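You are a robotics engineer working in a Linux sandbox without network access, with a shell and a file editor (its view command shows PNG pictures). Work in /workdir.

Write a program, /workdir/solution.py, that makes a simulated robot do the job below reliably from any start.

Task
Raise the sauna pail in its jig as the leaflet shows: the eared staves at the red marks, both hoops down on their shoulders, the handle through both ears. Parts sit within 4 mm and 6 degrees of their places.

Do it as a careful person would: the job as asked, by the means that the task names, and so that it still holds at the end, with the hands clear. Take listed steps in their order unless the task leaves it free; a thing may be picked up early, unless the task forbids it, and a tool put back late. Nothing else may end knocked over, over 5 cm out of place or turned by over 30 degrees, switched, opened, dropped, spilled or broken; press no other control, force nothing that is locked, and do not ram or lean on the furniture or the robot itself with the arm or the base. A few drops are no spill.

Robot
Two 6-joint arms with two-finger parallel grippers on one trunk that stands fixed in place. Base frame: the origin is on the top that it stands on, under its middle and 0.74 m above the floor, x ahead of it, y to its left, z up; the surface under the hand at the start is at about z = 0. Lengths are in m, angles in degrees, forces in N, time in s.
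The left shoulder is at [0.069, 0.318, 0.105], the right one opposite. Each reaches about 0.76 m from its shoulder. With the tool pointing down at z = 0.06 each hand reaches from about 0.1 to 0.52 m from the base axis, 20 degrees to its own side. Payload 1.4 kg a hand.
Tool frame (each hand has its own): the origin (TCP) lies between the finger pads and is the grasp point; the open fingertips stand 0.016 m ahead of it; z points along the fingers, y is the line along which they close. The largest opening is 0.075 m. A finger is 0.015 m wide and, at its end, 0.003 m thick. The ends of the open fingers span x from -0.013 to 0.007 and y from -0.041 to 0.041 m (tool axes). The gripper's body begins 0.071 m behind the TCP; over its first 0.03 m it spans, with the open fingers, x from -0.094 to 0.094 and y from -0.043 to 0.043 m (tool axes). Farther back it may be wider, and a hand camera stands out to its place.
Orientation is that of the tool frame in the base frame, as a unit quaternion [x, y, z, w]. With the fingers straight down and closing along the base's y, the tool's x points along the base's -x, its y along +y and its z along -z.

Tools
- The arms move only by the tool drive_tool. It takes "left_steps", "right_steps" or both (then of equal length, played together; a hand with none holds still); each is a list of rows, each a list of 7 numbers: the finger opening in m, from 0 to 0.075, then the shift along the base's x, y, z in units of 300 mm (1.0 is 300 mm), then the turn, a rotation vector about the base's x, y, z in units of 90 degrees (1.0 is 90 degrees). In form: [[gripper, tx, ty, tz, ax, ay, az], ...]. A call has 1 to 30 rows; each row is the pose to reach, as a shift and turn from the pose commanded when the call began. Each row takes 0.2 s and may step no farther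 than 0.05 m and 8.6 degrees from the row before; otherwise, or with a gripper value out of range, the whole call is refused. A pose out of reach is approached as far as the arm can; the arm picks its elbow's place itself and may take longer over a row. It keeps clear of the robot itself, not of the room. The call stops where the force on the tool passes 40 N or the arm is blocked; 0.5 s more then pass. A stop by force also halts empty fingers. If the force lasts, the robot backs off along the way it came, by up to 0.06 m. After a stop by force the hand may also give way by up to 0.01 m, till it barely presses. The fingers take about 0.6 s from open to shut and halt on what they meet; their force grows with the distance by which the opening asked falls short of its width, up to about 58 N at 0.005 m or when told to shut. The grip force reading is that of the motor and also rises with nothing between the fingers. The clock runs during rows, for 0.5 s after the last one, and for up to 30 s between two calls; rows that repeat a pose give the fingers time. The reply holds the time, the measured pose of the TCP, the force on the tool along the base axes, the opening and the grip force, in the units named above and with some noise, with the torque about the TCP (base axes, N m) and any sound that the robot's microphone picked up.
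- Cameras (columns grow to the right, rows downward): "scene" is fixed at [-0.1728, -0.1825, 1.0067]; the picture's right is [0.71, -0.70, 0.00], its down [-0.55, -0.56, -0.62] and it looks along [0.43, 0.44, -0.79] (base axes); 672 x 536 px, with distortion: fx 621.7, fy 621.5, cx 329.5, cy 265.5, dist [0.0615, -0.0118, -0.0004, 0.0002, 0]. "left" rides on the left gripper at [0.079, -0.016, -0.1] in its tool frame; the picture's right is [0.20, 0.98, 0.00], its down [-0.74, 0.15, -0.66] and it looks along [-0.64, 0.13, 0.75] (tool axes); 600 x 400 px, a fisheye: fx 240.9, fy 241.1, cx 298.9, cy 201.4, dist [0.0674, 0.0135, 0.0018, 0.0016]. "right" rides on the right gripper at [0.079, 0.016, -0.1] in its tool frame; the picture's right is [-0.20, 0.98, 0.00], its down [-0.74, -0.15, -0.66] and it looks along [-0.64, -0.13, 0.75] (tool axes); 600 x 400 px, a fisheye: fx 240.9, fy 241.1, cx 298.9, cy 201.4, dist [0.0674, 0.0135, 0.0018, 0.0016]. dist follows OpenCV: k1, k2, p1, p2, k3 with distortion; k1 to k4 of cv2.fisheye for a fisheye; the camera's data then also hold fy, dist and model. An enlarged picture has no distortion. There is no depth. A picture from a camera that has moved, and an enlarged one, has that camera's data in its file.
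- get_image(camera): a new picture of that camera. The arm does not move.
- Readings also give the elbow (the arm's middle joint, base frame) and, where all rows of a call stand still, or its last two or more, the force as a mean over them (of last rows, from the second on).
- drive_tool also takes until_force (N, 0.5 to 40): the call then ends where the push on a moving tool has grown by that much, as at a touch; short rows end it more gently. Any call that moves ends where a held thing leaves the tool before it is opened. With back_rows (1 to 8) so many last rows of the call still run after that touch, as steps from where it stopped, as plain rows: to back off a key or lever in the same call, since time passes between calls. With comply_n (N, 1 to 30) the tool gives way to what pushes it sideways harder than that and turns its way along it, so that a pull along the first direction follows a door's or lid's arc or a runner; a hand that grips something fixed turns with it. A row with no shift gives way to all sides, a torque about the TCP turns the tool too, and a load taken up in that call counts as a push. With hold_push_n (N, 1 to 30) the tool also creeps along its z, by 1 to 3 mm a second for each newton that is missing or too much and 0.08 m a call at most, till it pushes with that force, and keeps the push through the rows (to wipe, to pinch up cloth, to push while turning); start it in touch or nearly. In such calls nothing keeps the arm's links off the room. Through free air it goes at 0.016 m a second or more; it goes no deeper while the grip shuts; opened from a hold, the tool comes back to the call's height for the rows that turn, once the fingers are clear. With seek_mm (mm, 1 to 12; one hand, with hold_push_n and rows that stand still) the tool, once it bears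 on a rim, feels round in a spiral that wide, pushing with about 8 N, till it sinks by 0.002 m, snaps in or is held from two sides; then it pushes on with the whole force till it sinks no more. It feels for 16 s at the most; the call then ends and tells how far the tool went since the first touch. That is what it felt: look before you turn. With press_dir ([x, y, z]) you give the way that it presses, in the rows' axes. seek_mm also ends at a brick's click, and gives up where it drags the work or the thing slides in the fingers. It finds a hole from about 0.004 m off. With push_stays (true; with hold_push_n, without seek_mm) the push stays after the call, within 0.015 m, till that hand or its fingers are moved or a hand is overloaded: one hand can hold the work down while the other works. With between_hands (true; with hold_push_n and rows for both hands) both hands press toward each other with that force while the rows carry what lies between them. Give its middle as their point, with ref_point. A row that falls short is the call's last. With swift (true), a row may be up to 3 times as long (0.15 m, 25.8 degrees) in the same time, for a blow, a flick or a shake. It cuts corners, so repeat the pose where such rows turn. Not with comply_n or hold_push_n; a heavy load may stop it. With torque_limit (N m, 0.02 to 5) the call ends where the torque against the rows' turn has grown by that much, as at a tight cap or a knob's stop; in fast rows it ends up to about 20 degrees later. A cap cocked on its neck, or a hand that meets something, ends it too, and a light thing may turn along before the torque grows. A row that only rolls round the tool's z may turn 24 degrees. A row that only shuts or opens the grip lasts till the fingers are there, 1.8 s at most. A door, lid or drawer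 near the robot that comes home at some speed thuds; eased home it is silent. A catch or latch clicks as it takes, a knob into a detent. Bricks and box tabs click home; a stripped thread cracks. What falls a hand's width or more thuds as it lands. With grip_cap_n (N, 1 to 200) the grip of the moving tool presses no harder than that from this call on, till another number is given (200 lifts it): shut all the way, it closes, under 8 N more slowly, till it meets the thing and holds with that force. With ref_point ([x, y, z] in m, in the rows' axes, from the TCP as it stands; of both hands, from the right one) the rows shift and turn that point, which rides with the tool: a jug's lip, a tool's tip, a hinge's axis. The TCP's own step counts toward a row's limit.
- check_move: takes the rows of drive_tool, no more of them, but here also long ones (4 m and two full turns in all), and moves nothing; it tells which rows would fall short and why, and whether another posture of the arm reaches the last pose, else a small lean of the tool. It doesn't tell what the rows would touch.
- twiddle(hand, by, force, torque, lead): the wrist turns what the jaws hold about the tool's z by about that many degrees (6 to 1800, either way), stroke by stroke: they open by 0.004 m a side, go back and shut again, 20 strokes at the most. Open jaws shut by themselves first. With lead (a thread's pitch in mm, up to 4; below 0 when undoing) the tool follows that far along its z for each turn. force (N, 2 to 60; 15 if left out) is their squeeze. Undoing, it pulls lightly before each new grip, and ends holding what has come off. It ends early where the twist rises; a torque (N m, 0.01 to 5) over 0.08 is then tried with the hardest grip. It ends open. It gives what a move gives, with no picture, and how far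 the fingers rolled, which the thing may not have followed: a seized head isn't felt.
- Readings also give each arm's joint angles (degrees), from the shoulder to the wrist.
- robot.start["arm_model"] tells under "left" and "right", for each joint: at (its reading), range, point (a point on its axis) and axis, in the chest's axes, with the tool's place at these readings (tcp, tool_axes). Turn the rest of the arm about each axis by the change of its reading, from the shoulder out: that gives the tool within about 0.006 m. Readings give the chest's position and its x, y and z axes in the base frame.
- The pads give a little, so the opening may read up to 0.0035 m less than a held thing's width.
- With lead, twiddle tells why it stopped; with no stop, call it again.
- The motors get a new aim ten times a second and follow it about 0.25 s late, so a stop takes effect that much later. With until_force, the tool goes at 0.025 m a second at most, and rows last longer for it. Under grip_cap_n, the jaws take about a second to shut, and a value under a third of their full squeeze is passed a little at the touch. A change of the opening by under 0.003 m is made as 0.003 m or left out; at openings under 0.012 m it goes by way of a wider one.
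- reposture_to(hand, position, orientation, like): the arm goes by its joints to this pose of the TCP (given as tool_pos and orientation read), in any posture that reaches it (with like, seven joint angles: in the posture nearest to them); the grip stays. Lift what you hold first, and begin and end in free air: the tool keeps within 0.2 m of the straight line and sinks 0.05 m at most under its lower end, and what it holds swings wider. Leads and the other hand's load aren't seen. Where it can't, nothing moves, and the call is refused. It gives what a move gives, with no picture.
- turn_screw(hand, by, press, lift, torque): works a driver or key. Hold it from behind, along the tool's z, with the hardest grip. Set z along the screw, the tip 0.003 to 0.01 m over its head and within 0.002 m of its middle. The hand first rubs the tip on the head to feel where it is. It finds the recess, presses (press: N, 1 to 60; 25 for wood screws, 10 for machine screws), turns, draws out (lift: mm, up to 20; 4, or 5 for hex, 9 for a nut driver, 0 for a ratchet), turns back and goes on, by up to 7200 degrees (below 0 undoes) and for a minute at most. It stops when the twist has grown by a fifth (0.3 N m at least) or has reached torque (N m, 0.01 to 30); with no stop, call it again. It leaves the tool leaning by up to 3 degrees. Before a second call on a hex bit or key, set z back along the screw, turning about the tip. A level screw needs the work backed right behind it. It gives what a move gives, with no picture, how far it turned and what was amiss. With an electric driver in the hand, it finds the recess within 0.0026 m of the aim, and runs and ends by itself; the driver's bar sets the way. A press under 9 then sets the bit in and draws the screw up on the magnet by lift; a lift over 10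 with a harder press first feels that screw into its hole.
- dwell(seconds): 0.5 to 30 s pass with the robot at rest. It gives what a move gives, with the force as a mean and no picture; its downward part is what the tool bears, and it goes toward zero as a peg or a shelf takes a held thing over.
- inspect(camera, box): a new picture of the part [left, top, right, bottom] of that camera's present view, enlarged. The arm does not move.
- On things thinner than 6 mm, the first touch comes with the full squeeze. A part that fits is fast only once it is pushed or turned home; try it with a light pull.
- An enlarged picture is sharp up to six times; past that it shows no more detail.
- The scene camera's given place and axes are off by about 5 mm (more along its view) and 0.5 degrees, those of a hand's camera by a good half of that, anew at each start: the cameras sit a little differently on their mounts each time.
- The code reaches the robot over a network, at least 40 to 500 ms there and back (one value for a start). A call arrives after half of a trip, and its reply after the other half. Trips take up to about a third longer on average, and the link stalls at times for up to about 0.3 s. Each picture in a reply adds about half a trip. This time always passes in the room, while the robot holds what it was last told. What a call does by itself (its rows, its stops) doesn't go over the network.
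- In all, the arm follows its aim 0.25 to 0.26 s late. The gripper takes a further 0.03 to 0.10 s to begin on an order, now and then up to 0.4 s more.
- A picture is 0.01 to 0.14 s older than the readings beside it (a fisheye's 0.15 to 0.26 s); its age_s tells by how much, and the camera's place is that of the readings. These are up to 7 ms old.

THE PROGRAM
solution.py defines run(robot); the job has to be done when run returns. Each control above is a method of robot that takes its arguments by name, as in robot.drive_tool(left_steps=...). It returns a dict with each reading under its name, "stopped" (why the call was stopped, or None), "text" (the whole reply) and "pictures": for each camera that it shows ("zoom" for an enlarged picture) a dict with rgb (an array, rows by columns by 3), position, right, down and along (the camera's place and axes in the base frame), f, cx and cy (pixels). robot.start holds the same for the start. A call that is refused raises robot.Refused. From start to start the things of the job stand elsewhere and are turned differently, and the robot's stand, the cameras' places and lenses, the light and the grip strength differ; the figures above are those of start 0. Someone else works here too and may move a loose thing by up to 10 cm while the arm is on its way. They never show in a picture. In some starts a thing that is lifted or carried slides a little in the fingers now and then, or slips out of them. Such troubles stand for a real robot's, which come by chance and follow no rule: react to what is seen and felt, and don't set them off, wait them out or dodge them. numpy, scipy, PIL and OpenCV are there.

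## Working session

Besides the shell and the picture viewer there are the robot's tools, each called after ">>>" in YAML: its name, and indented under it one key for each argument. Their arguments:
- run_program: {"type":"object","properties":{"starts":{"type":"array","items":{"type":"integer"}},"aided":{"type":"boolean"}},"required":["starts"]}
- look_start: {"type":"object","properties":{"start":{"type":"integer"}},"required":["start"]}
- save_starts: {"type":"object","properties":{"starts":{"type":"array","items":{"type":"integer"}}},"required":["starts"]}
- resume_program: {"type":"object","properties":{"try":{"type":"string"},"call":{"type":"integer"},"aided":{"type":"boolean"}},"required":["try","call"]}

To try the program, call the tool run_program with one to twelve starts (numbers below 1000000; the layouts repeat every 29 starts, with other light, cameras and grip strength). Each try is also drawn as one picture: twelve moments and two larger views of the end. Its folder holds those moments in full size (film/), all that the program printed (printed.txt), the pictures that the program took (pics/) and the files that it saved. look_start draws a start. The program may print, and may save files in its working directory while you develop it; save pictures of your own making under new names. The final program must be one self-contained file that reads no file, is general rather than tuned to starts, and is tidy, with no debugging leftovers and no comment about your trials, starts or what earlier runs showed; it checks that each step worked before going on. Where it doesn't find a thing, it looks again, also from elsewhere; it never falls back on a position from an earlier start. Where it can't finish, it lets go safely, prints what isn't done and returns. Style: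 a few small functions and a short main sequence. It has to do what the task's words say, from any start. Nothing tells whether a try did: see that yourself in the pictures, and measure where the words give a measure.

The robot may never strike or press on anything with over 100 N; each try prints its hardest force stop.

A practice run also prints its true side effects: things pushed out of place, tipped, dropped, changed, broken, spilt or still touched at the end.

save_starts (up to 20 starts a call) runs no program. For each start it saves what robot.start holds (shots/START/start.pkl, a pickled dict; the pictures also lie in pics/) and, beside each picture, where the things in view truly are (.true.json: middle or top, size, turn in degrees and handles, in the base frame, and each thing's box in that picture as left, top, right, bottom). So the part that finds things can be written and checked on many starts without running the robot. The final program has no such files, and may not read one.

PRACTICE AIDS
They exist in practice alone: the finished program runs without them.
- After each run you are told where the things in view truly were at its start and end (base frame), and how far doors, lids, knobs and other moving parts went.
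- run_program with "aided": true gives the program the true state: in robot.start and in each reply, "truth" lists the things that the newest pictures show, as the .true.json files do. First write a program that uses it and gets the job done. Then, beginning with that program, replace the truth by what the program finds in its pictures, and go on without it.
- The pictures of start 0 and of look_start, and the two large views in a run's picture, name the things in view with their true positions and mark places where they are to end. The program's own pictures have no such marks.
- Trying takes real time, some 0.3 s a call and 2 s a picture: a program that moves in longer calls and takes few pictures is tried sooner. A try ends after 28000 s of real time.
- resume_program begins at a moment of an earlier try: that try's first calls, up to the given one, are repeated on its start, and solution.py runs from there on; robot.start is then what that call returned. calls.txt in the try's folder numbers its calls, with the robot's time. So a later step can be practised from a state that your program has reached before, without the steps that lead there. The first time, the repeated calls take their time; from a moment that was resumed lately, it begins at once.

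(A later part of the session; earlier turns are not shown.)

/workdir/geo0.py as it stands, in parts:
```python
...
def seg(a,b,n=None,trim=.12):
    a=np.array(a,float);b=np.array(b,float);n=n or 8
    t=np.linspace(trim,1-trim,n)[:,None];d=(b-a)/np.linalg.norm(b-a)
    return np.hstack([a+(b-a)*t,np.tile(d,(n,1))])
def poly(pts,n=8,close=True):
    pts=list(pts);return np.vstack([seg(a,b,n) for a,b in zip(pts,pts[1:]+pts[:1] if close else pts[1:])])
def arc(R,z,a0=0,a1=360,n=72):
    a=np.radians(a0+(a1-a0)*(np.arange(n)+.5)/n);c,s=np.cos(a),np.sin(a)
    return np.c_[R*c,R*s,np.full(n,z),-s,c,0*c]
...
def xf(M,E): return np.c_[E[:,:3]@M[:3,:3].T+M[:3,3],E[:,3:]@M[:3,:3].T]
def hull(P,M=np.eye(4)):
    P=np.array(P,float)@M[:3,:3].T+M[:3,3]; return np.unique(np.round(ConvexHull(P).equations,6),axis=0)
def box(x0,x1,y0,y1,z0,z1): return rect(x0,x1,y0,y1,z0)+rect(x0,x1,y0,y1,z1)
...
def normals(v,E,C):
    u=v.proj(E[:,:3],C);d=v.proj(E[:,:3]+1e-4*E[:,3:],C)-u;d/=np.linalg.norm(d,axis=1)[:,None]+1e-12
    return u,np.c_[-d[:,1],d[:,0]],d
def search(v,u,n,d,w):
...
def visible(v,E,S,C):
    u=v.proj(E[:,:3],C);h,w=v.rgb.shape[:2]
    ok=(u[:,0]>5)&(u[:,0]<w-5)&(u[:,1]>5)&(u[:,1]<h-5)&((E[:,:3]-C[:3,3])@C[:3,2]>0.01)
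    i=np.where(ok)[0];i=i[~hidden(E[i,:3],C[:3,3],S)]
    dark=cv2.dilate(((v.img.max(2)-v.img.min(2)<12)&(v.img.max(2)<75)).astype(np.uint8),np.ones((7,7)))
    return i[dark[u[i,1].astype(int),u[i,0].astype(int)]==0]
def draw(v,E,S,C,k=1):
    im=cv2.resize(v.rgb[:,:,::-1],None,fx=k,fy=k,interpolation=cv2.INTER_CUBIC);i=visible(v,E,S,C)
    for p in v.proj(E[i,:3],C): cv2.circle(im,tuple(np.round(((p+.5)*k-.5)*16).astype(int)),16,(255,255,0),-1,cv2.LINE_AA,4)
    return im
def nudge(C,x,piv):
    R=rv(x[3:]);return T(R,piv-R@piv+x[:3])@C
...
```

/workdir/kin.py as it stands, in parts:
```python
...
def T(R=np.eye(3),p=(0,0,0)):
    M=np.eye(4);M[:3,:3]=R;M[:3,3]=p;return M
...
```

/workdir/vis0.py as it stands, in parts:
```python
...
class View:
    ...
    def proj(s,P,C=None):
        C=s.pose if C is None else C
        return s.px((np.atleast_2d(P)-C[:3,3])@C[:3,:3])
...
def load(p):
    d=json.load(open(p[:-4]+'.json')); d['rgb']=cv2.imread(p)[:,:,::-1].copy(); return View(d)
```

```bash
cd /workdir; cat > fing2.py <<'E'
from geo0 import *
from dev import *
import os
Mt=T(Rot.from_matrix([[0.2037,-0.738,-0.6433],[0.979,0.1535,0.1339],[0,-0.657,0.7539]]).as_matrix(),[.079,-.0164,-.1008])
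vs=[]
for s in sorted(map(int,os.listdir('shots'))):
    if not os.path.exists(f'shots/{s}/start.pkl'): continue
    st=pickle.load(open(f'shots/{s}/start.pkl','rb'))
    for side in('left','right'):
        vs.append((View(st['pictures'][side]),Mt if side=='left' else np.diag([1,-1,1,1.])@Mt@np.diag([-1,1,1,1.]),s,side))
zo=np.array([13,2,-10,-25,-43]);zi=np.array([12,3,-6,-15])
g=np.r_[[5,6,6,7,7],[41,42,44,50,57.5],[-9,-15,-22,-29],37.5]*1.
def model(g):
    E=[]
    for s in(1,-1):
        E.append(poly(np.c_[g[:5],s*g[5:10],zo]/1000,8,False));E.append(poly(np.c_[g[10:14],np.full(4,s*g[14]),zi]/1000,8,False))
    return np.vstack(E)
X=np.zeros((len(vs),6))
for w in (14,14,10,8,5,4,3,2,2,2):
    E=model(g);dE=np.array([(model(g+np.eye(15)[k]*.01)-E)[:,:3]/.01 for k in range(15)])
    Hg=np.eye(15)/5**2;bg=np.zeros(15);keep=[];res=[]
    for i,(v,M,s,side) in enumerate(vs):
        C=nudge(M,X[i],M[:3,3]);u,n,d=normals(v,E,C);o,st=search(v,u,n,d,w)
        Jc=np.stack([((v.proj(E[:,:3],nudge(C,np.eye(6)[k]*1e-5,C[:3,3]))-u)*n).sum(1)/1e-5 for k in range(6)],1)
        Jg=np.stack([((v.proj(E[:,:3]+dE[k]*.01,C)-u)*n).sum(1)/.01 for k in range(15)],1)
        Pi=np.diag(1/np.r_[[.0022]*3,[.003]*3]**2);x=np.zeros(6)
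        for it in range(5):
            r=o-Jc@x;W=(st>.1)/(1+(r/(w/4))**2)/.3;A=Jc.T@(Jc*W[:,None])+Pi;b=Jc.T@(W*o)-Pi@X[i];x=np.linalg.solve(A,b)
        B=Jc.T@(Jg*W[:,None]);Hg+=Jg.T@(Jg*W[:,None])-B.T@np.linalg.solve(A,B);bg+=Jg.T@(W*o)-B.T@x;keep.append((A,b,B));res.append(np.median(np.abs(r)))
    dg=np.linalg.solve(Hg,bg)*(w<14);g=g+dg
    for i,(A,b,B) in enumerate(keep): X[i]+=np.linalg.solve(A,b-B@dg)
    print(w,np.mean(res),g)
Y=X*[1e3,1e3,1e3,57.3,57.3,57.3];print(Y[0::2].mean(0),Y[1::2].mean(0),Y.std(0))
for y,(v,M,s,side) in zip(Y,vs):
    if s in(2,10) and side=='left': print(s,y)
E
python3 fing2.py
```

```text
14 0.39238338299760367 [  5.    6.    6.    7.    7.   41.   42.   44.   50.   57.5  -9.  -15.  -22.  -29.   37.5]
14 0.35360740837149424 [  5.    6.    6.    7.    7.   41.   42.   44.   50.   57.5  -9.  -15.  -22.  -29.   37.5]
10 0.3539011574690057 [  5.21   5.25   5.15   5.47   5.56  41.49  43.46  45.72  51.59  58.92 -10.67 -19.06 -25.56 -31.21  38.61]
8 0.149846212984128 [  4.63   4.64   4.63   4.97   5.23  41.99  44.    46.23  52.1   59.22 -13.05 -21.12 -26.82 -32.79  38.99]
5 0.14115967165077323 [  4.5    4.54   4.47   4.9    5.13  42.08  44.06  46.34  52.12  59.27 -13.5  -21.4  -27.19 -33.25  39.08]
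4 0.13473486312602045 [  4.42   4.47   4.43   4.85   5.06  42.13  44.11  46.36  52.17  59.33 -13.71 -21.58 -27.37 -33.44  39.13]
3 0.13106749689163813 [  4.42   4.46   4.43   4.81   5.    42.13  44.1   46.34  52.19  59.39 -13.73 -21.6  -27.41 -33.47  39.13]
2 0.12759214794188237 [  4.43   4.48   4.43   4.8    4.9   42.11  44.08  46.31  52.17  59.49 -13.62 -21.53 -27.36 -33.46  39.13]
2 0.12692073105142568 [  4.44   4.49   4.44   4.82   4.91  42.1   44.07  46.31  52.15  59.48 -13.59 -21.51 -27.33 -33.45  39.13]
2 0.12768041933220187 [  4.45   4.51   4.46   4.84   4.94  42.09  44.06  46.29  52.13  59.45 -13.58 -21.49 -27.32 -33.44  39.12]
[-0.09  0.77 -0.03  0.14  0.03 -0.08] [ 0.08  0.89  0.39 -0.06 -0.02  0.06] [2.36 1.66 2.32 0.16 0.09 0.09]
2 [-2.01  2.01  1.05  0.12 -0.13 -0.12]
10 [-0.13  0.57 -2.81  0.   -0.04 -0.05]
```

```bash
cd /workdir; cat > ba2.py <<'E'
from geo0 import *
import pickle
np.set_printoptions(precision=2,suppress=True,linewidth=200)
g0,C=pickle.load(open('ba1.pkl','rb'))
def fitp(views,fn,g,ws,name):
    keys=list(g)
    for w in ws:
        E,S=fn(g);ob=[]
        for v,c in views:
            i=visible(v,E,S,c);u,n,d=normals(v,E[i],c);o,st=search(v,u,n,d,w);k=st>.03
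            ob.append((v,c,i[k],u[k]+n[k]*o[k,None],n[k]))
        dE=np.array([(fn({**g,k:g[k]+1e-4})[0]-E)[:,:3]/1e-4 for k in keys])
        f=lambda x:np.r_[np.concatenate([((v.proj((E[:,:3]+np.tensordot(x,dE,1))[i],c)-t)*n).sum(1) for v,c,i,t,n in ob]),x/.003]
        r=least_squares(f,np.zeros(len(keys)),loss='cauchy',f_scale=w/4,x_scale=.001);g={k:g[k]+d for k,d in zip(keys,r.x)}
    print(name,np.median(np.abs(r.fun)).round(2),{k:round(float(g[k])*1000,2) for k in keys})
    E,S=fn(g);return [draw(v,E,S,c) for v,c in views]
def cyl(R,z0,z1,M=np.eye(4)): return hull([(R*np.cos(a),R*np.sin(a),z) for a in np.radians(np.arange(0,360,15)) for z in(z0,z1)],M)
def ringS(Ri,Ro,z0,z1,M): return [hull([(R*np.cos(a),R*np.sin(a),z) for R in(Ri+.0004,Ro) for a in np.radians([10*k,10*k+10]) for z in(z0,z1)],M) for k in range(36)]
def bottom(g):
    M=T(Rz(-85-90+np.degrees(g['yaw']*10)),(g['x'],g['y'],0));r=g['A']/np.cos(np.pi/10);a=np.radians(np.arange(10)*36+18)
    P=lambda z:np.c_[r*np.cos(a),r*np.sin(a),np.full(10,z)]
    return xf(M,np.vstack([poly(P(g['t'])),poly(P(0)),arc(g['kr'],.049,n=24),arc(g['kr'],g['t'],n=24)])),[hull(np.vstack([P(-.01),P(g['t'])]),M),cyl(g['kr'],0,.049,M)]
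ims=[]
ims+=fitp([(load('runs/004_start10/pics/009_zoom.png'),C[0])],bottom,dict(x=.575,y=.64,yaw=np.radians(18)/10,A=.0655,t=.010,kr=.01),[14,14,10,6,4,3,3],'bottom')
def hoop(g):
    M=T(p=(g['x'],g['y'],0));return xf(M,np.vstack([arc(g[R],z) for R in('Ri','Ro') for z in (0,g['h'])])),ringS(g['Ri'],g['Ro'],-.01,g['h'],M)
ims+=fitp([(load('runs/005_start5/pics/008_zoom.png'),C[1])],hoop,dict(x=.327,y=.042,Ri=.0755,Ro=.078,h=.014),[10,6,4,3,3],'narrow')
def ear(g):
    M=T(Rz(180),(.434+g0['sc']+g['dx'],.18+g['dy'],.006));A=.066;c=arc(g['er'],0,n=24)
    E=[seg((x,s*g['ew'],.128),(x,s*g['ew'],.17),10) for s in(1,-1) for x in(A+g['e0'],A+g['e1'])]+[np.c_[np.full(24,A+g['e1']),c[:,0],c[:,1]+g['eh'],0*c[:,0],c[:,3],c[:,4]]]
    E+=[seg((A,s*.0213,.04),(A,s*.0213,.12),10) for s in(1,-1)]
    E+=[arc(g[R],g[z],-15,15,10) for R,z in(('R2','Ha'),('R3','Hb'),('R1','Hc'),('R2','Hd'),('R3','He'))]
    return xf(M,np.vstack(E)),[hull(box(A+g['e0'],A+g['e1'],-g['ew'],g['ew'],.125,.187),M),hull(box(A,A+.005,-.0213,.0213,0,.125),M)]
ims+=fitp([(load('runs/005_start5/pics/004_zoom.png'),C[1]),(load('runs/005_start5/pics/003_zoom.png'),C[1]),(load('runs/004_start10/pics/007_zoom.png'),C[0])],ear,dict(dx=0,dy=0,er=.0085,ew=.016,e0=-.001,e1=.007,eh=.168,R1=.0807,R2=.0776,R3=.0744,Ha=.092,Hb=.094,Hc=.032,Hd=.034,He=.123),[5,4,3,3],'ear')[:1]
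cv2.imwrite('v/a.png',np.hstack(ims))
v=load('runs/005_start5/pics/001_zoom.png');w=load('runs/005_start5/pics/004_zoom.png')
f=lambda im:cv2.resize(im[:,:,::-1],None,fx=4,fy=4,interpolation=cv2.INTER_CUBIC)
cv2.imwrite('v/b.png',np.hstack([f(v.rgb[40:270,320:450]),f(v.rgb[260:490,320:460]),f(w.rgb[100:330,330:460])]))
E
python3 ba2.py
```

```text
bottom 0.19 {'x': 576.2, 'y': 640.57, 'yaw': 31.98, 'A': 65.49, 't': 10.12, 'kr': 10.14}
narrow 0.17 {'x': 327.12, 'y': 42.5, 'Ri': 75.37, 'Ro': 77.0, 'h': 13.97}
ear 0.21 {'dx': -0.03, 'dy': 0.02, 'er': 7.43, 'ew': 16.01, 'e0': 0.01, 'e1': 6.96, 'eh': 168.62, 'R1': 80.54, 'R2': 77.28, 'R3': 74.04, 'Ha': 92.39, 'Hb': 91.65, 'Hc': 31.73, 'Hd': 31.15, 'He': 122.59}
```

View /workdir/v/a.png

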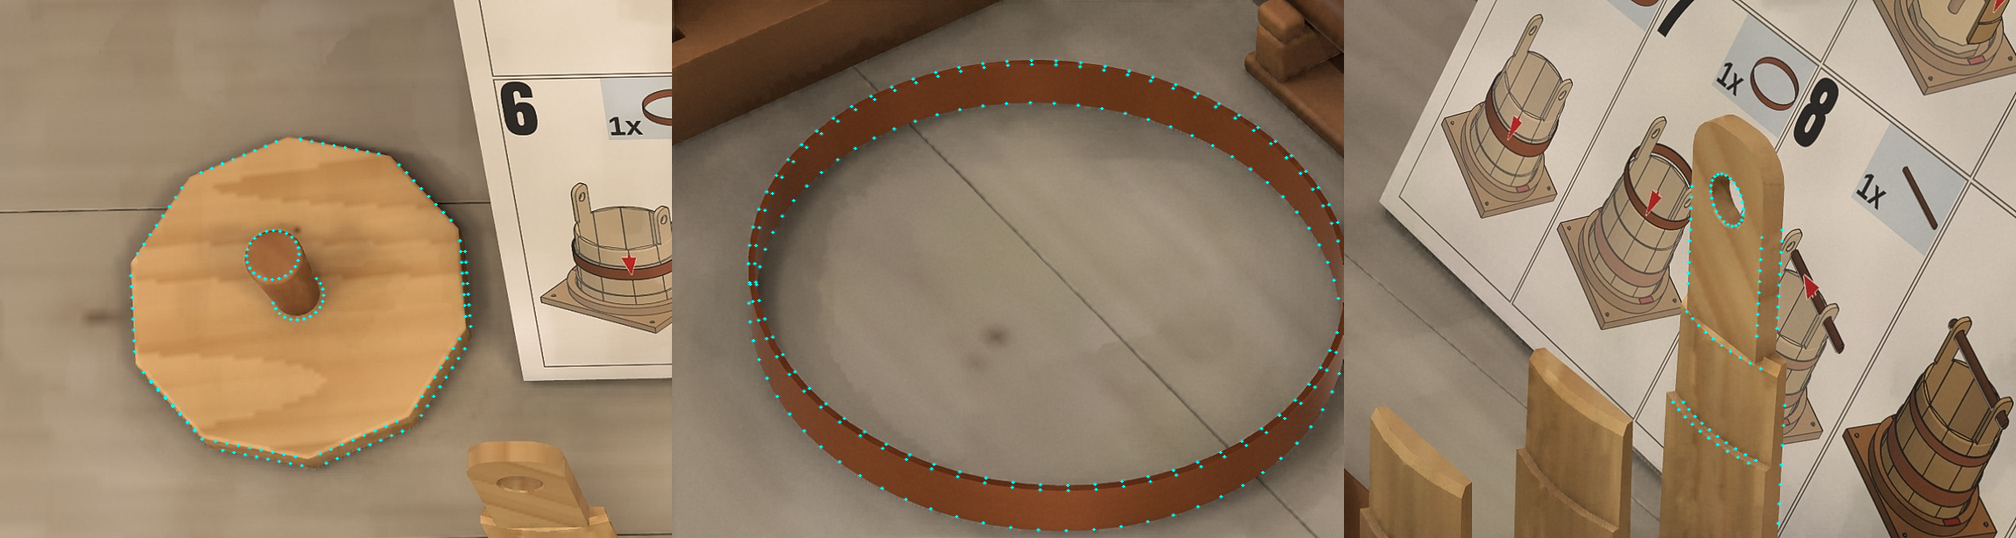

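View /workdir/v/b.png

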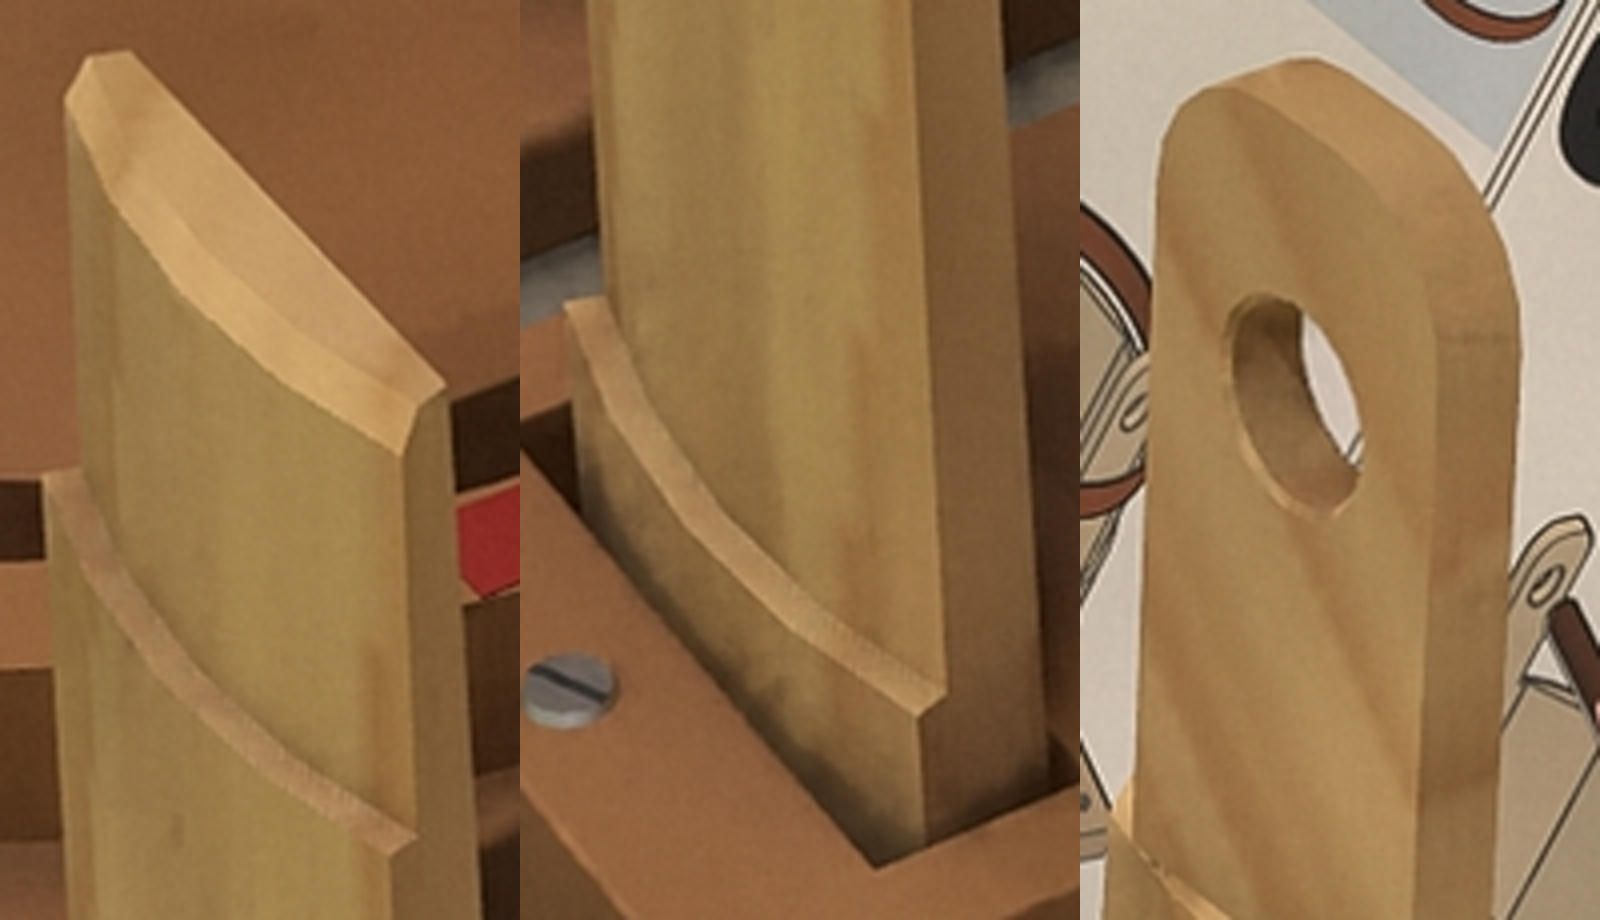

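```bash
cd /workdir; ls -la; cat kin.py; cat dev.py
```

```text
total 104
drwxr-xr-x  8 agent agent 4096 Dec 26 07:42 .
drwxr-xr-x 22 root  root  4096 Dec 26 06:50 ..
drwxr-xr-x  2 agent agent 4096 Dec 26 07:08 __pycache__
-rw-r--r--  1 agent agent 2700 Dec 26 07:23 ana1.py
-rw-r--r--  1 agent agent 1514 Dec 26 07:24 ana2.py
-rw-r--r--  1 agent agent 1779 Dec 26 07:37 ana3.py
-rw-r--r--  1 agent agent 1117 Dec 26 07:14 ba0.pkl
-rw-r--r--  1 agent agent 3189 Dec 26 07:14 ba0.py
-rw-r--r--  1 agent agent 1747 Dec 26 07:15 ba1.pkl
-rw-r--r--  1 agent agent 2222 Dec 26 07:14 ba1.py
-rw-r--r--  1 agent agent 3201 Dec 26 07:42 ba2.py
-rw-r--r--  1 agent agent  440 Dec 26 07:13 cams.pkl
-rw-r--r--  1 agent agent 2500 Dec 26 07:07 dev.py
-rw-r--r--  1 agent agent 3901 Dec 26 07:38 fing.py
-rw-r--r--  1 agent agent 2009 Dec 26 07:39 fing2.py
-rw-r--r--  1 agent agent 6761 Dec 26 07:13 geo0.py
-rw-r--r--  1 agent agent 1815 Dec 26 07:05 kin.py
-rw-r--r--  1 agent agent  525 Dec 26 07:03 mont.py
drwxr-xr-x  2 agent agent 4096 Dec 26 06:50 pics
drwxr-xr-x  9 agent agent 4096 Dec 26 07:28 runs
drwxr-xr-x 28 agent agent 4096 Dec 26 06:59 shots
-rw-r--r--  1 agent agent 1332 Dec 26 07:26 solution.py
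drwxr-xr-x  3 agent agent 4096 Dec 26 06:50 start0
drwxr-xr-x  2 agent agent 4096 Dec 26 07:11 v
-rw-r--r--  1 agent agent 1270 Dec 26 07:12 vis0.py
import numpy as np
from scipy.spatial.transform import Rotation as Rot
def rv(v): return Rot.from_rotvec(v).as_matrix()
def lg(R): return Rot.from_matrix(R).as_rotvec()
def T(R=np.eye(3),p=(0,0,0)):
    M=np.eye(4);M[:3,:3]=R;M[:3,3]=p;return M
inv=np.linalg.inv
def Rz(a): return rv([0,0,np.radians(a)])
def Ry(a): return rv([0,np.radians(a),0])
def Rx(a): return rv([np.radians(a),0,0])
DOWN=np.diag([-1.,1,-1])
class Kin:
    def __init__(s,start,side='left'):
        m=start['arm_model'][side]; k=[0,1,3,4,5,6]; c=np.array(start['chest position'])
        s.q0=np.radians(m['at'])[k]; s.lim=np.radians(m['range'])[k]
        s.pt=np.array(m['point'])[k]+c; s.ax=np.array(m['axis'])[k]; s.ax/=np.linalg.norm(s.ax,axis=1)[:,None]
        s.M=T(Rot.from_matrix(np.array(m['tool_axes']).T).as_matrix(),np.array(m['tcp'])+c)
    def fk(s,q,jac=False):
        A=np.eye(4);ax=[];pt=[]
        for i in range(6):
            ax.append(A[:3,:3]@s.ax[i]);pt.append(A[:3,:3]@s.pt[i]+A[:3,3])
            R=rv(s.ax[i]*(q[i]-s.q0[i]));A=A@T(R,s.pt[i]-R@s.pt[i])
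        A=A@s.M
        if not jac: return A
        ax=np.array(ax);pt=np.array(pt)
        return A,np.vstack([np.cross(ax,A[:3,3]-pt).T,ax.T]),pt
    def ik(s,G,q=None):
        if q is None:
            az=np.arctan2(G[1,3]-s.pt[0,1],G[0,3]-s.pt[0,0]); yaw=np.arctan2(-G[0,1],G[1,1])
            q=np.radians([0,20,80,70,90,0]);q[0]=az*s.ax[0,2];q[5]=((yaw-az+np.pi)%(2*np.pi)-np.pi)
        q=q.copy()
        for it in range(60):
            A,J,_=s.fk(q,True); e=np.r_[G[:3,3]-A[:3,3],lg(G[:3,:3]@A[:3,:3].T)]
            if np.abs(e).max()<1e-5: return q,True
            d=np.linalg.solve(J.T@J+1e-5*np.eye(6),J.T@e); q+=d*min(1,0.3/np.abs(d).max())
        return q,False
    def margin(s,q): return np.degrees(np.minimum(q-s.lim[:,0],s.lim[:,1]-q))
import numpy as np, pickle, os
from kin import *
np.set_printoptions(precision=2,suppress=True,linewidth=200)
class Rec:
    def __init__(s,robot):
        s.r=robot; s.start=robot.start; s.Refused=robot.Refused; s.log=[('start',{},robot.start)]
    def __getattr__(s,n):
        f=getattr(s.r,n)
        def g(**k):
            o=f(**k); s.log.append((n,k,o)); return o
        return g
    def save(s): pickle.dump(s.log,open('log.pkl','wb'))
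def pose(r,side='left'): return T(Rot.from_quat(r[side+'_orientation']).as_matrix(),r[side+'_tool_pos'])
def joints(r,side='left'): return np.radians(r[side+'_joint angles'])[[0,1,3,4,5,6]]
def diff(A,B): return np.r_[1000*(A[:3,3]-B[:3,3]),np.degrees(lg(A[:3,:3]@B[:3,:3].T))]
class Arm:
    def __init__(s,robot,side='left'):
        s.robot=robot;s.side=side;s.K=Kin(robot.start,side);s.last=robot.start;s.cmd=pose(s.last,side);s.grip=0.075
    def rows(s,poses,**k):
        rows=[[s.grip,*((P[:3,3]-s.cmd[:3,3])/0.3),*(lg(P[:3,:3]@s.cmd[:3,:3].T)/(np.pi/2))] for P in poses]
        rows=[[float(x) for x in r] for r in rows]
        s.last=s.robot.drive_tool(**{s.side+'_steps':rows},**k); s.cmd=poses[-1]
        if s.last['stopped'] or 'reach' in s.last['text']: print('!!',s.last['stopped'],[l for l in s.last['text'].split('\n') if 'reach' in l])
        return s.last
    def play(s,poses,**k):
        for i in range(0,len(poses),30): s.rows(poses[i:i+30],**k)
    def line(s,G,v=0.03,w=6,hold=0,**k):
        d=diff(G,s.cmd);n=int(max(1,np.ceil(np.linalg.norm(d[:3])/1000/v),np.ceil(np.linalg.norm(d[3:])/w)))
        ps=[T(rv(np.radians(d[3:])*t)@s.cmd[:3,:3],s.cmd[:3,3]+d[:3]/1000*t) for t in np.arange(1,n+1)/n]
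        s.play(ps+[G]*hold,**k)
    def joint(s,G,v=0.03,w=6,hold=0):
        q0,_=s.K.ik(s.cmd,joints(s.last,s.side));q1,ok=s.K.ik(G)
        if not ok or s.K.margin(q1).min()<0: print('IK!',ok,np.degrees(q1))
        n=1
        while True:
            ps=[s.K.fk(q0+(q1-q0)*t) for t in np.arange(0,n+1)/n]
            d=np.array([diff(a,b) for a,b in zip(ps[1:],ps)])
            if np.linalg.norm(d[:,:3],axis=1).max()<v*1000 and np.linalg.norm(d[:,3:],axis=1).max()<w: break
            n+=1
        s.play(ps[1:-1]+[G]*(1+hold))
    def pose(s): return pose(s.last,s.side)
    def wait(s,t=0.5): s.last=s.robot.dwell(seconds=t)
def tool(p,psi=0,tilt=0,lean=0,az=None):
    R=Rz(psi)@Ry(-tilt)@DOWN
    if lean:
        az=np.degrees(np.arctan2(p[1]-0.3,p[0]-0.06))
        R=Rz(az)@Ry(-lean)@Rz(-az)@R
    return T(R,p)
```

```bash
cd /workdir; cat vis0.py; cat geo0.py; cat ana1.py
```

```text
import numpy as np, cv2, json
from kin import *
class View:
    def __init__(s,d):
        s.d=d; s.rgb=d['rgb']; s.f=d['f']; s.fy=d.get('fy',d['f']); s.c=np.array([d['cx'],d['cy']]); s.model=d.get('model'); s.k=d.get('dist')
        s.pose=T(Rot.from_matrix(np.array([d['right'],d['down'],d['along']]).T).as_matrix(),d['position'])
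        s.img=cv2.GaussianBlur(s.rgb.astype(np.float32),(0,0),0.7)
    def px(s,P):
        x,y,z=P.T
        if s.model=='fisheye':
            r=np.hypot(x,y)+1e-12;t=np.arctan2(r,z);k=s.k;t2=t*t
            g=t*(1+t2*(k[0]+t2*(k[1]+t2*(k[2]+t2*k[3]))))/r; u,v=x*g,y*g
        else:
            z=np.maximum(z,1e-4);u,v=x/z,y/z
            if s.model=='radial':
                k=s.k;r2=u*u+v*v;g=1+r2*(k[0]+r2*(k[1]+r2*k[4]))
                u,v=u*g+2*k[2]*u*v+k[3]*(r2+2*u*u),v*g+k[2]*(r2+2*v*v)+2*k[3]*u*v
        return np.stack([u*s.f,v*s.fy],-1)+s.c
    def proj(s,P,C=None):
        C=s.pose if C is None else C
        return s.px((np.atleast_2d(P)-C[:3,3])@C[:3,:3])
    def back(s,uv,z,C=None):
        C=s.pose if C is None else C
        d=C[:3,:3]@np.r_[(np.array(uv)-s.c)/s.f,1]; return C[:3,3]+d*(z-C[2,3])/d[2]
def load(p):
    d=json.load(open(p[:-4]+'.json')); d['rgb']=cv2.imread(p)[:,:,::-1].copy(); return View(d)
from vis0 import *
from scipy.spatial import ConvexHull
from scipy.ndimage import map_coordinates
from scipy.optimize import least_squares
G0=dict(jx=.301,jy=.35,pa=.1,ph=.008,Ro=.096,Ri=.0815,rh=.022,Ap=.066,h2=.016,mr0=.084,mr1=.095,mw=.016,
        rx=.33,rl=.13,rw=.037,rkh=.03,sl=.0305,sw=.008,sx=.33,
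        A=.066,R1=.081,R2=.078,R3=.075,H1=.035,H2=.095,ch=.004,R4=.073,hw=.0212,sc=.0735,ew=.015,et=.008,eh=.17,er=.009,e0=0.0)
def seg(a,b,n=None,trim=.12):
    a=np.array(a,float);b=np.array(b,float);n=n or 8
    t=np.linspace(trim,1-trim,n)[:,None];d=(b-a)/np.linalg.norm(b-a)
    return np.hstack([a+(b-a)*t,np.tile(d,(n,1))])
def poly(pts,n=8,close=True):
    pts=list(pts);return np.vstack([seg(a,b,n) for a,b in zip(pts,pts[1:]+pts[:1] if close else pts[1:])])
def arc(R,z,a0=0,a1=360,n=72):
    a=np.radians(a0+(a1-a0)*(np.arange(n)+.5)/n);c,s=np.cos(a),np.sin(a)
    return np.c_[R*c,R*s,np.full(n,z),-s,c,0*c]
def rect(x0,x1,y0,y1,z): return [(x0,y0,z),(x1,y0,z),(x1,y1,z),(x0,y1,z)]
def xf(M,E): return np.c_[E[:,:3]@M[:3,:3].T+M[:3,3],E[:,3:]@M[:3,:3].T]
def hull(P,M=np.eye(4)):
    P=np.array(P,float)@M[:3,:3].T+M[:3,3]; return np.unique(np.round(ConvexHull(P).equations,6),axis=0)
def box(x0,x1,y0,y1,z0,z1): return rect(x0,x1,y0,y1,z0)+rect(x0,x1,y0,y1,z1)
def jig(g):
    E={}
    E['plate']=poly(rect(-g['pa'],g['pa'],-g['pa'],g['pa'],g['ph']),16)
    E['plate0']=poly(rect(-g['pa'],g['pa'],-g['pa'],g['pa'],0.0005),16)
    E['Ro']=arc(g['Ro'],g['rh']);E['Ri']=arc(g['Ri'],g['rh']);E['Ro0']=arc(g['Ro'],g['ph']);E['Ri0']=arc(g['Ri'],g['ph'])
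    r=g['Ap']/np.cos(np.pi/10);a=np.radians(np.arange(10)*36)
    E['plat']=poly(np.c_[r*np.cos(a),r*np.sin(a),np.full(10,g['h2'])],6)
    E['red']=np.vstack([poly(rect(-g['mw'],g['mw'],s*g['mr0'],s*g['mr1'],g['rh']+.0002),4) for s in(1,-1)])
    M=T(p=(g['jx'],g['jy'],0))
    S=[hull(box(-g['pa'],g['pa'],-g['pa'],g['pa'],-.01,g['ph']),M)]
    for k in range(24):
        S.append(hull([(R*np.cos(a),R*np.sin(a),z) for R in(g['Ri']+.0007,g['Ro']) for a in np.radians([15*k,15*k+15]) for z in(0,g['rh'])],M))
    S.append(hull([(r*np.cos(b),r*np.sin(b),z) for b in a for z in (0,g['h2'])],M))
    return {k:xf(M,e) for k,e in E.items()},S
def rack(g,y):
    M=T(p=(g['rx'],y,0));E={}
    E['rack']=poly(rect(-g['rl'],g['rl'],-g['rw'],g['rw'],g['rkh']),20)
    E['rack0']=poly(rect(-g['rl'],g['rl'],-g['rw'],g['rw'],0),20)
    E['slot']=np.vstack([poly(rect(x-g['sw'],x+g['sw'],-g['sl'],g['sl'],g['rkh']),4) for x in g['sx']-g['rx']+.052*np.arange(-2,3)])
    return {k:xf(M,e) for k,e in E.items()},[hull(box(-g['rl'],g['rl'],-g['rw'],g['rw'],-.01,g['rkh']),M)]
def stave(g,M,ear):
    # frame: pail axis at origin, +x outward, z from the foot
    A=g['A'];t=np.tan(np.pi/10);hw=g['hw']
    def cor(R,s,z):
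        x=R*np.cos(np.pi/10)
        for i in range(4): y=hw+(x-A)*t;x=np.sqrt(R*R-y*y)
        return (x,s*y,z)
    E={};S=[];H=.125
    E['back']=seg((A,-hw,H),(A,hw,H),8)
    E['vin']=np.vstack([seg((A,s*hw,.03),(A,s*hw,H),14,.05) for s in(1,-1)])
    E['vout']=np.vstack([seg(cor(g[R],s,z0),cor(g[R],s,z1),n) for R,z0,z1,n in(('R1',.024,g['H1'],3),('R2',g['H1']+.002,g['H2'],8),('R3',g['H2']+.002,H-g['ch'],5)) for s in(1,-1)])
    E['arcs']=np.vstack([arc(g[R],z,-16,16,8) for R,z in(('R1',g['H1']),('R2',g['H1']),('R2',g['H2']),('R3',g['H2']),('R3',H-g['ch']))])
    for R,z in(('R1',g['H1']),('R2',g['H2']),('R3',H-g['ch']),('R4',H)):
        pts=[(A,hw),(A,-hw),cor(g[R],1,0)[:2],cor(g[R],-1,0)[:2]]+[(g[R]*np.cos(a),g[R]*np.sin(a)) for a in np.radians([-9,0,9])]
        S.append(hull([(x,y,zz) for x,y in pts for zz in(0,z)],M))
    if ear:
        E['ear']=np.vstack([seg((x,s*g['ew'],.128),(x,s*g['ew'],.172),6) for s in(1,-1) for x in(A+g['e0'],A+g['e0']+g['et'])])
        c=arc(g['er'],0,n=16);E['hole']=np.c_[np.full(16,A+g['e0']+g['et']),c[:,0],c[:,1]+g['eh'],0*c[:,0],c[:,3],c[:,4]]
        S.append(hull(box(A+g['e0'],A+g['e0']+g['et'],-g['ew'],g['ew'],H,.187),M))
    return {k:xf(M,e) for k,e in E.items()},S
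def world(g,staves=True):
    parts=[jig(g),rack(g,.52),rack(g,.18)]
    for y in(.52,.18):
        for k in range(5): parts.append(stave(g,T(Rz(180),(.226+.052*k+g['sc'],y,.006)),k==4))
    E=np.vstack([e for p in parts for e in p[0].values()]);L=np.concatenate([[k]*len(e) for p in parts for k,e in p[0].items()])
    return E,L,[s for p in parts for s in p[1]]
def hidden(P,eye,S,eps=.0004):
    h=np.zeros(len(P),bool)
    for q in S:
        a=q[:,:3]@eye+q[:,3]+eps; b=(P-eye)@q[:,:3].T
        with np.errstate(all='ignore'): t=-a/b
        lo=np.where(b<0,t,0).max(1);hi=np.where(b>0,t,1).min(1)
        h|=np.maximum(lo,0)<np.minimum(hi,1)
    return h
def normals(v,E,C):
    u=v.proj(E[:,:3],C);d=v.proj(E[:,:3]+1e-4*E[:,3:],C)-u;d/=np.linalg.norm(d,axis=1)[:,None]+1e-12
    return u,np.c_[-d[:,1],d[:,0]],d
def search(v,u,n,d,w):
    s=np.arange(-w-1,w+1.01,.5);o=np.array([-2,0,2])
    p=u[:,None,None]+n[:,None,None]*s[None,:,None,None]+d[:,None,None]*o[None,None,:,None]
    p=p.reshape(len(u),-1,2).astype(np.float32)
    I=np.log(cv2.remap(v.img,p[...,0],p[...,1],cv2.INTER_LINEAR).reshape(len(u),len(s),3,3).mean(2)+25)
    gr=np.linalg.norm(I[:,2:]-I[:,:-2],axis=2);s=s[1:-1]
    pk=(gr[:,1:-1]>gr[:,2:])&(gr[:,1:-1]>=gr[:,:-2])
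    sc=np.where(pk,np.minimum(gr[:,1:-1],.15)*np.exp(-.5*(s[1:-1]/(w*.7))**2),0);i=sc.argmax(1)+1;r=np.arange(len(u))
    a,b,c=gr[r,i-1],gr[r,i],gr[r,i+1]
    return s[i]+.25*(a-c)/np.minimum(a-2*b+c,-1e-9),np.where(sc.max(1)>0,b,0)
def visible(v,E,S,C):
    u=v.proj(E[:,:3],C);h,w=v.rgb.shape[:2]
    ok=(u[:,0]>5)&(u[:,0]<w-5)&(u[:,1]>5)&(u[:,1]<h-5)&((E[:,:3]-C[:3,3])@C[:3,2]>0.01)
    i=np.where(ok)[0];i=i[~hidden(E[i,:3],C[:3,3],S)]
    dark=cv2.dilate(((v.img.max(2)-v.img.min(2)<12)&(v.img.max(2)<75)).astype(np.uint8),np.ones((7,7)))
    return i[dark[u[i,1].astype(int),u[i,0].astype(int)]==0]
def draw(v,E,S,C,k=1):
    im=cv2.resize(v.rgb[:,:,::-1],None,fx=k,fy=k,interpolation=cv2.INTER_CUBIC);i=visible(v,E,S,C)
    for p in v.proj(E[i,:3],C): cv2.circle(im,tuple(np.round(((p+.5)*k-.5)*16).astype(int)),16,(255,255,0),-1,cv2.LINE_AA,4)
    return im
def nudge(C,x,piv):
    R=rv(x[3:]);return T(R,piv-R@piv+x[:3])@C
def fitcam(vs,E,S,C,ws,piv,use=None):
    for w in ws:
        ob=[]
        for v in vs:
            i=visible(v,E,S,C)
            if use is not None: i=i[use[i]]
            if not len(i): continue
            u,n,d=normals(v,E[i],C);o,st=search(v,u,n,d,w);k=st>.04
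            ob.append((v,E[i[k],:3],u[k]+n[k]*o[k,None],n[k]))
        f=lambda x:np.concatenate([((v.proj(P,nudge(C,x,piv))-t)*n).sum(1) for v,P,t,n in ob])
        r=least_squares(f,np.zeros(6),loss='cauchy',f_scale=w/4,x_scale=.01);C=nudge(C,r.x,piv)
    return C,np.median(np.abs(r.fun)),len(r.fun)
from geo0 import *
from dev import *
import pickle,sys
g,_=pickle.load(open('ba1.pkl','rb'))
g.update(jx=.3,jy=.35,rx=.33,sx=.33,ph=.012,rh=.028,h2=.022,rkh=.028,sc=.0733,et=.009)
E,L,S=world(g);use=np.isin(L,['Ro','Ri','plat','red','plate','rack','slot','vin','back','vout'])
E=E[use]
def jac(v,P,C,piv):
    u=v.proj(P,C);return np.stack([(v.proj(P,nudge(C,np.eye(6)[k]*1e-5,piv))-u)/1e-5 for k in range(6)],-1)
def profile(v,u,n,d,w):
    s=np.arange(-w-1,w+1.01,.5);o=np.array([-1.5,0,1.5])
    p=(u[:,None,None]+n[:,None,None]*s[None,:,None,None]+d[:,None,None]*o[None,None,:,None]).reshape(len(u),-1,2).astype(np.float32)
    I=np.log(cv2.remap(v.img,p[...,0],p[...,1],cv2.INTER_LINEAR).reshape(len(u),len(s),3,3).mean(2)+25)
    return s[1:-1],np.linalg.norm(I[:,2:]-I[:,:-2],axis=2)
from scipy.ndimage import gaussian_filter1d
rng=np.random.default_rng(0)
def coarse(v,C,sig,piv):
    for rep in range(3):
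        i=visible(v,E,S,C);i=i[rng.permutation(len(i))[:500]];u,n,d=normals(v,E[i],C);J=np.einsum('na,nak->nk',n,jac(v,E[i,:3],C,piv))
        w=int(np.clip(2.5*np.median(np.linalg.norm(J*sig,axis=1)),6,50));s,G=profile(v,u,n,d,w);G=np.minimum(G,.2)
        mu=np.zeros(6);cov=np.diag(sig**2)
        for it in range(6):
            X=rng.multivariate_normal(mu,cov,1500);sp=np.median(np.sqrt(np.einsum('nk,kl,nl->n',J,cov,J)))
            Gs=gaussian_filter1d(G,max(1,.5*sp),axis=1);idx=np.clip(np.round((X@J.T-s[0])*2).astype(int),0,len(s)-1)
            sc=Gs[np.arange(len(i)),idx].mean(1);el=X[np.argsort(-sc)[:40]];mu=el.mean(0);cov=np.cov(el.T)*1.3
        C=nudge(C,mu,piv);sig=sig*.5
    return C
def fine(v,C,piv,ws=(4,3,2,2)):
    for w in ws:
        i=visible(v,E,S,C);u,n,d=normals(v,E[i],C);o,st=search(v,u,n,d,w);J=np.einsum('na,nak->nk',n,jac(v,E[i,:3],C,piv));x=np.zeros(6)
        for it in range(6):
            r=o-J@x;W=(st>.04)/(1+(r/(w/4))**2);H=J.T@(J*W[:,None]);x=np.linalg.solve(H,J.T@(W*o))
        C=nudge(C,x,piv)
    return C,np.mean((st>.04)&(np.abs(r)<.7)),len(i)
if __name__=='__main__':
  for run in sys.argv[1:]:
    log=pickle.load(open(f'runs/{run}/log.pkl','rb'));out=[];D=np.eye(4);K=Kin(log[0][2])
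    for n,k,o in log[1:]:
        if 'left_tool_pos' in o: last=o
        if n!='get_image': continue
        v=View(o['pictures']['left']);piv=v.pose[:3,3]+.13*v.pose[:3,2]
        C=coarse(v,v.pose@D,np.r_[[.003]*3,[.04 if not out else .02]*3],piv);C,fr,m=fine(v,C,piv)
        if fr>.5: D=inv(v.pose)@C
        out.append((joints(last),v.pose,C,fr,pose(last)))
        Mt=inv(pose(last))@v.pose
        print(np.degrees(joints(last)).round(1),round(fr,2),m,diff(C@inv(Mt),pose(last)))
    pickle.dump((out,K),open(f'runs/{run}/cams.pkl','wb'))
```

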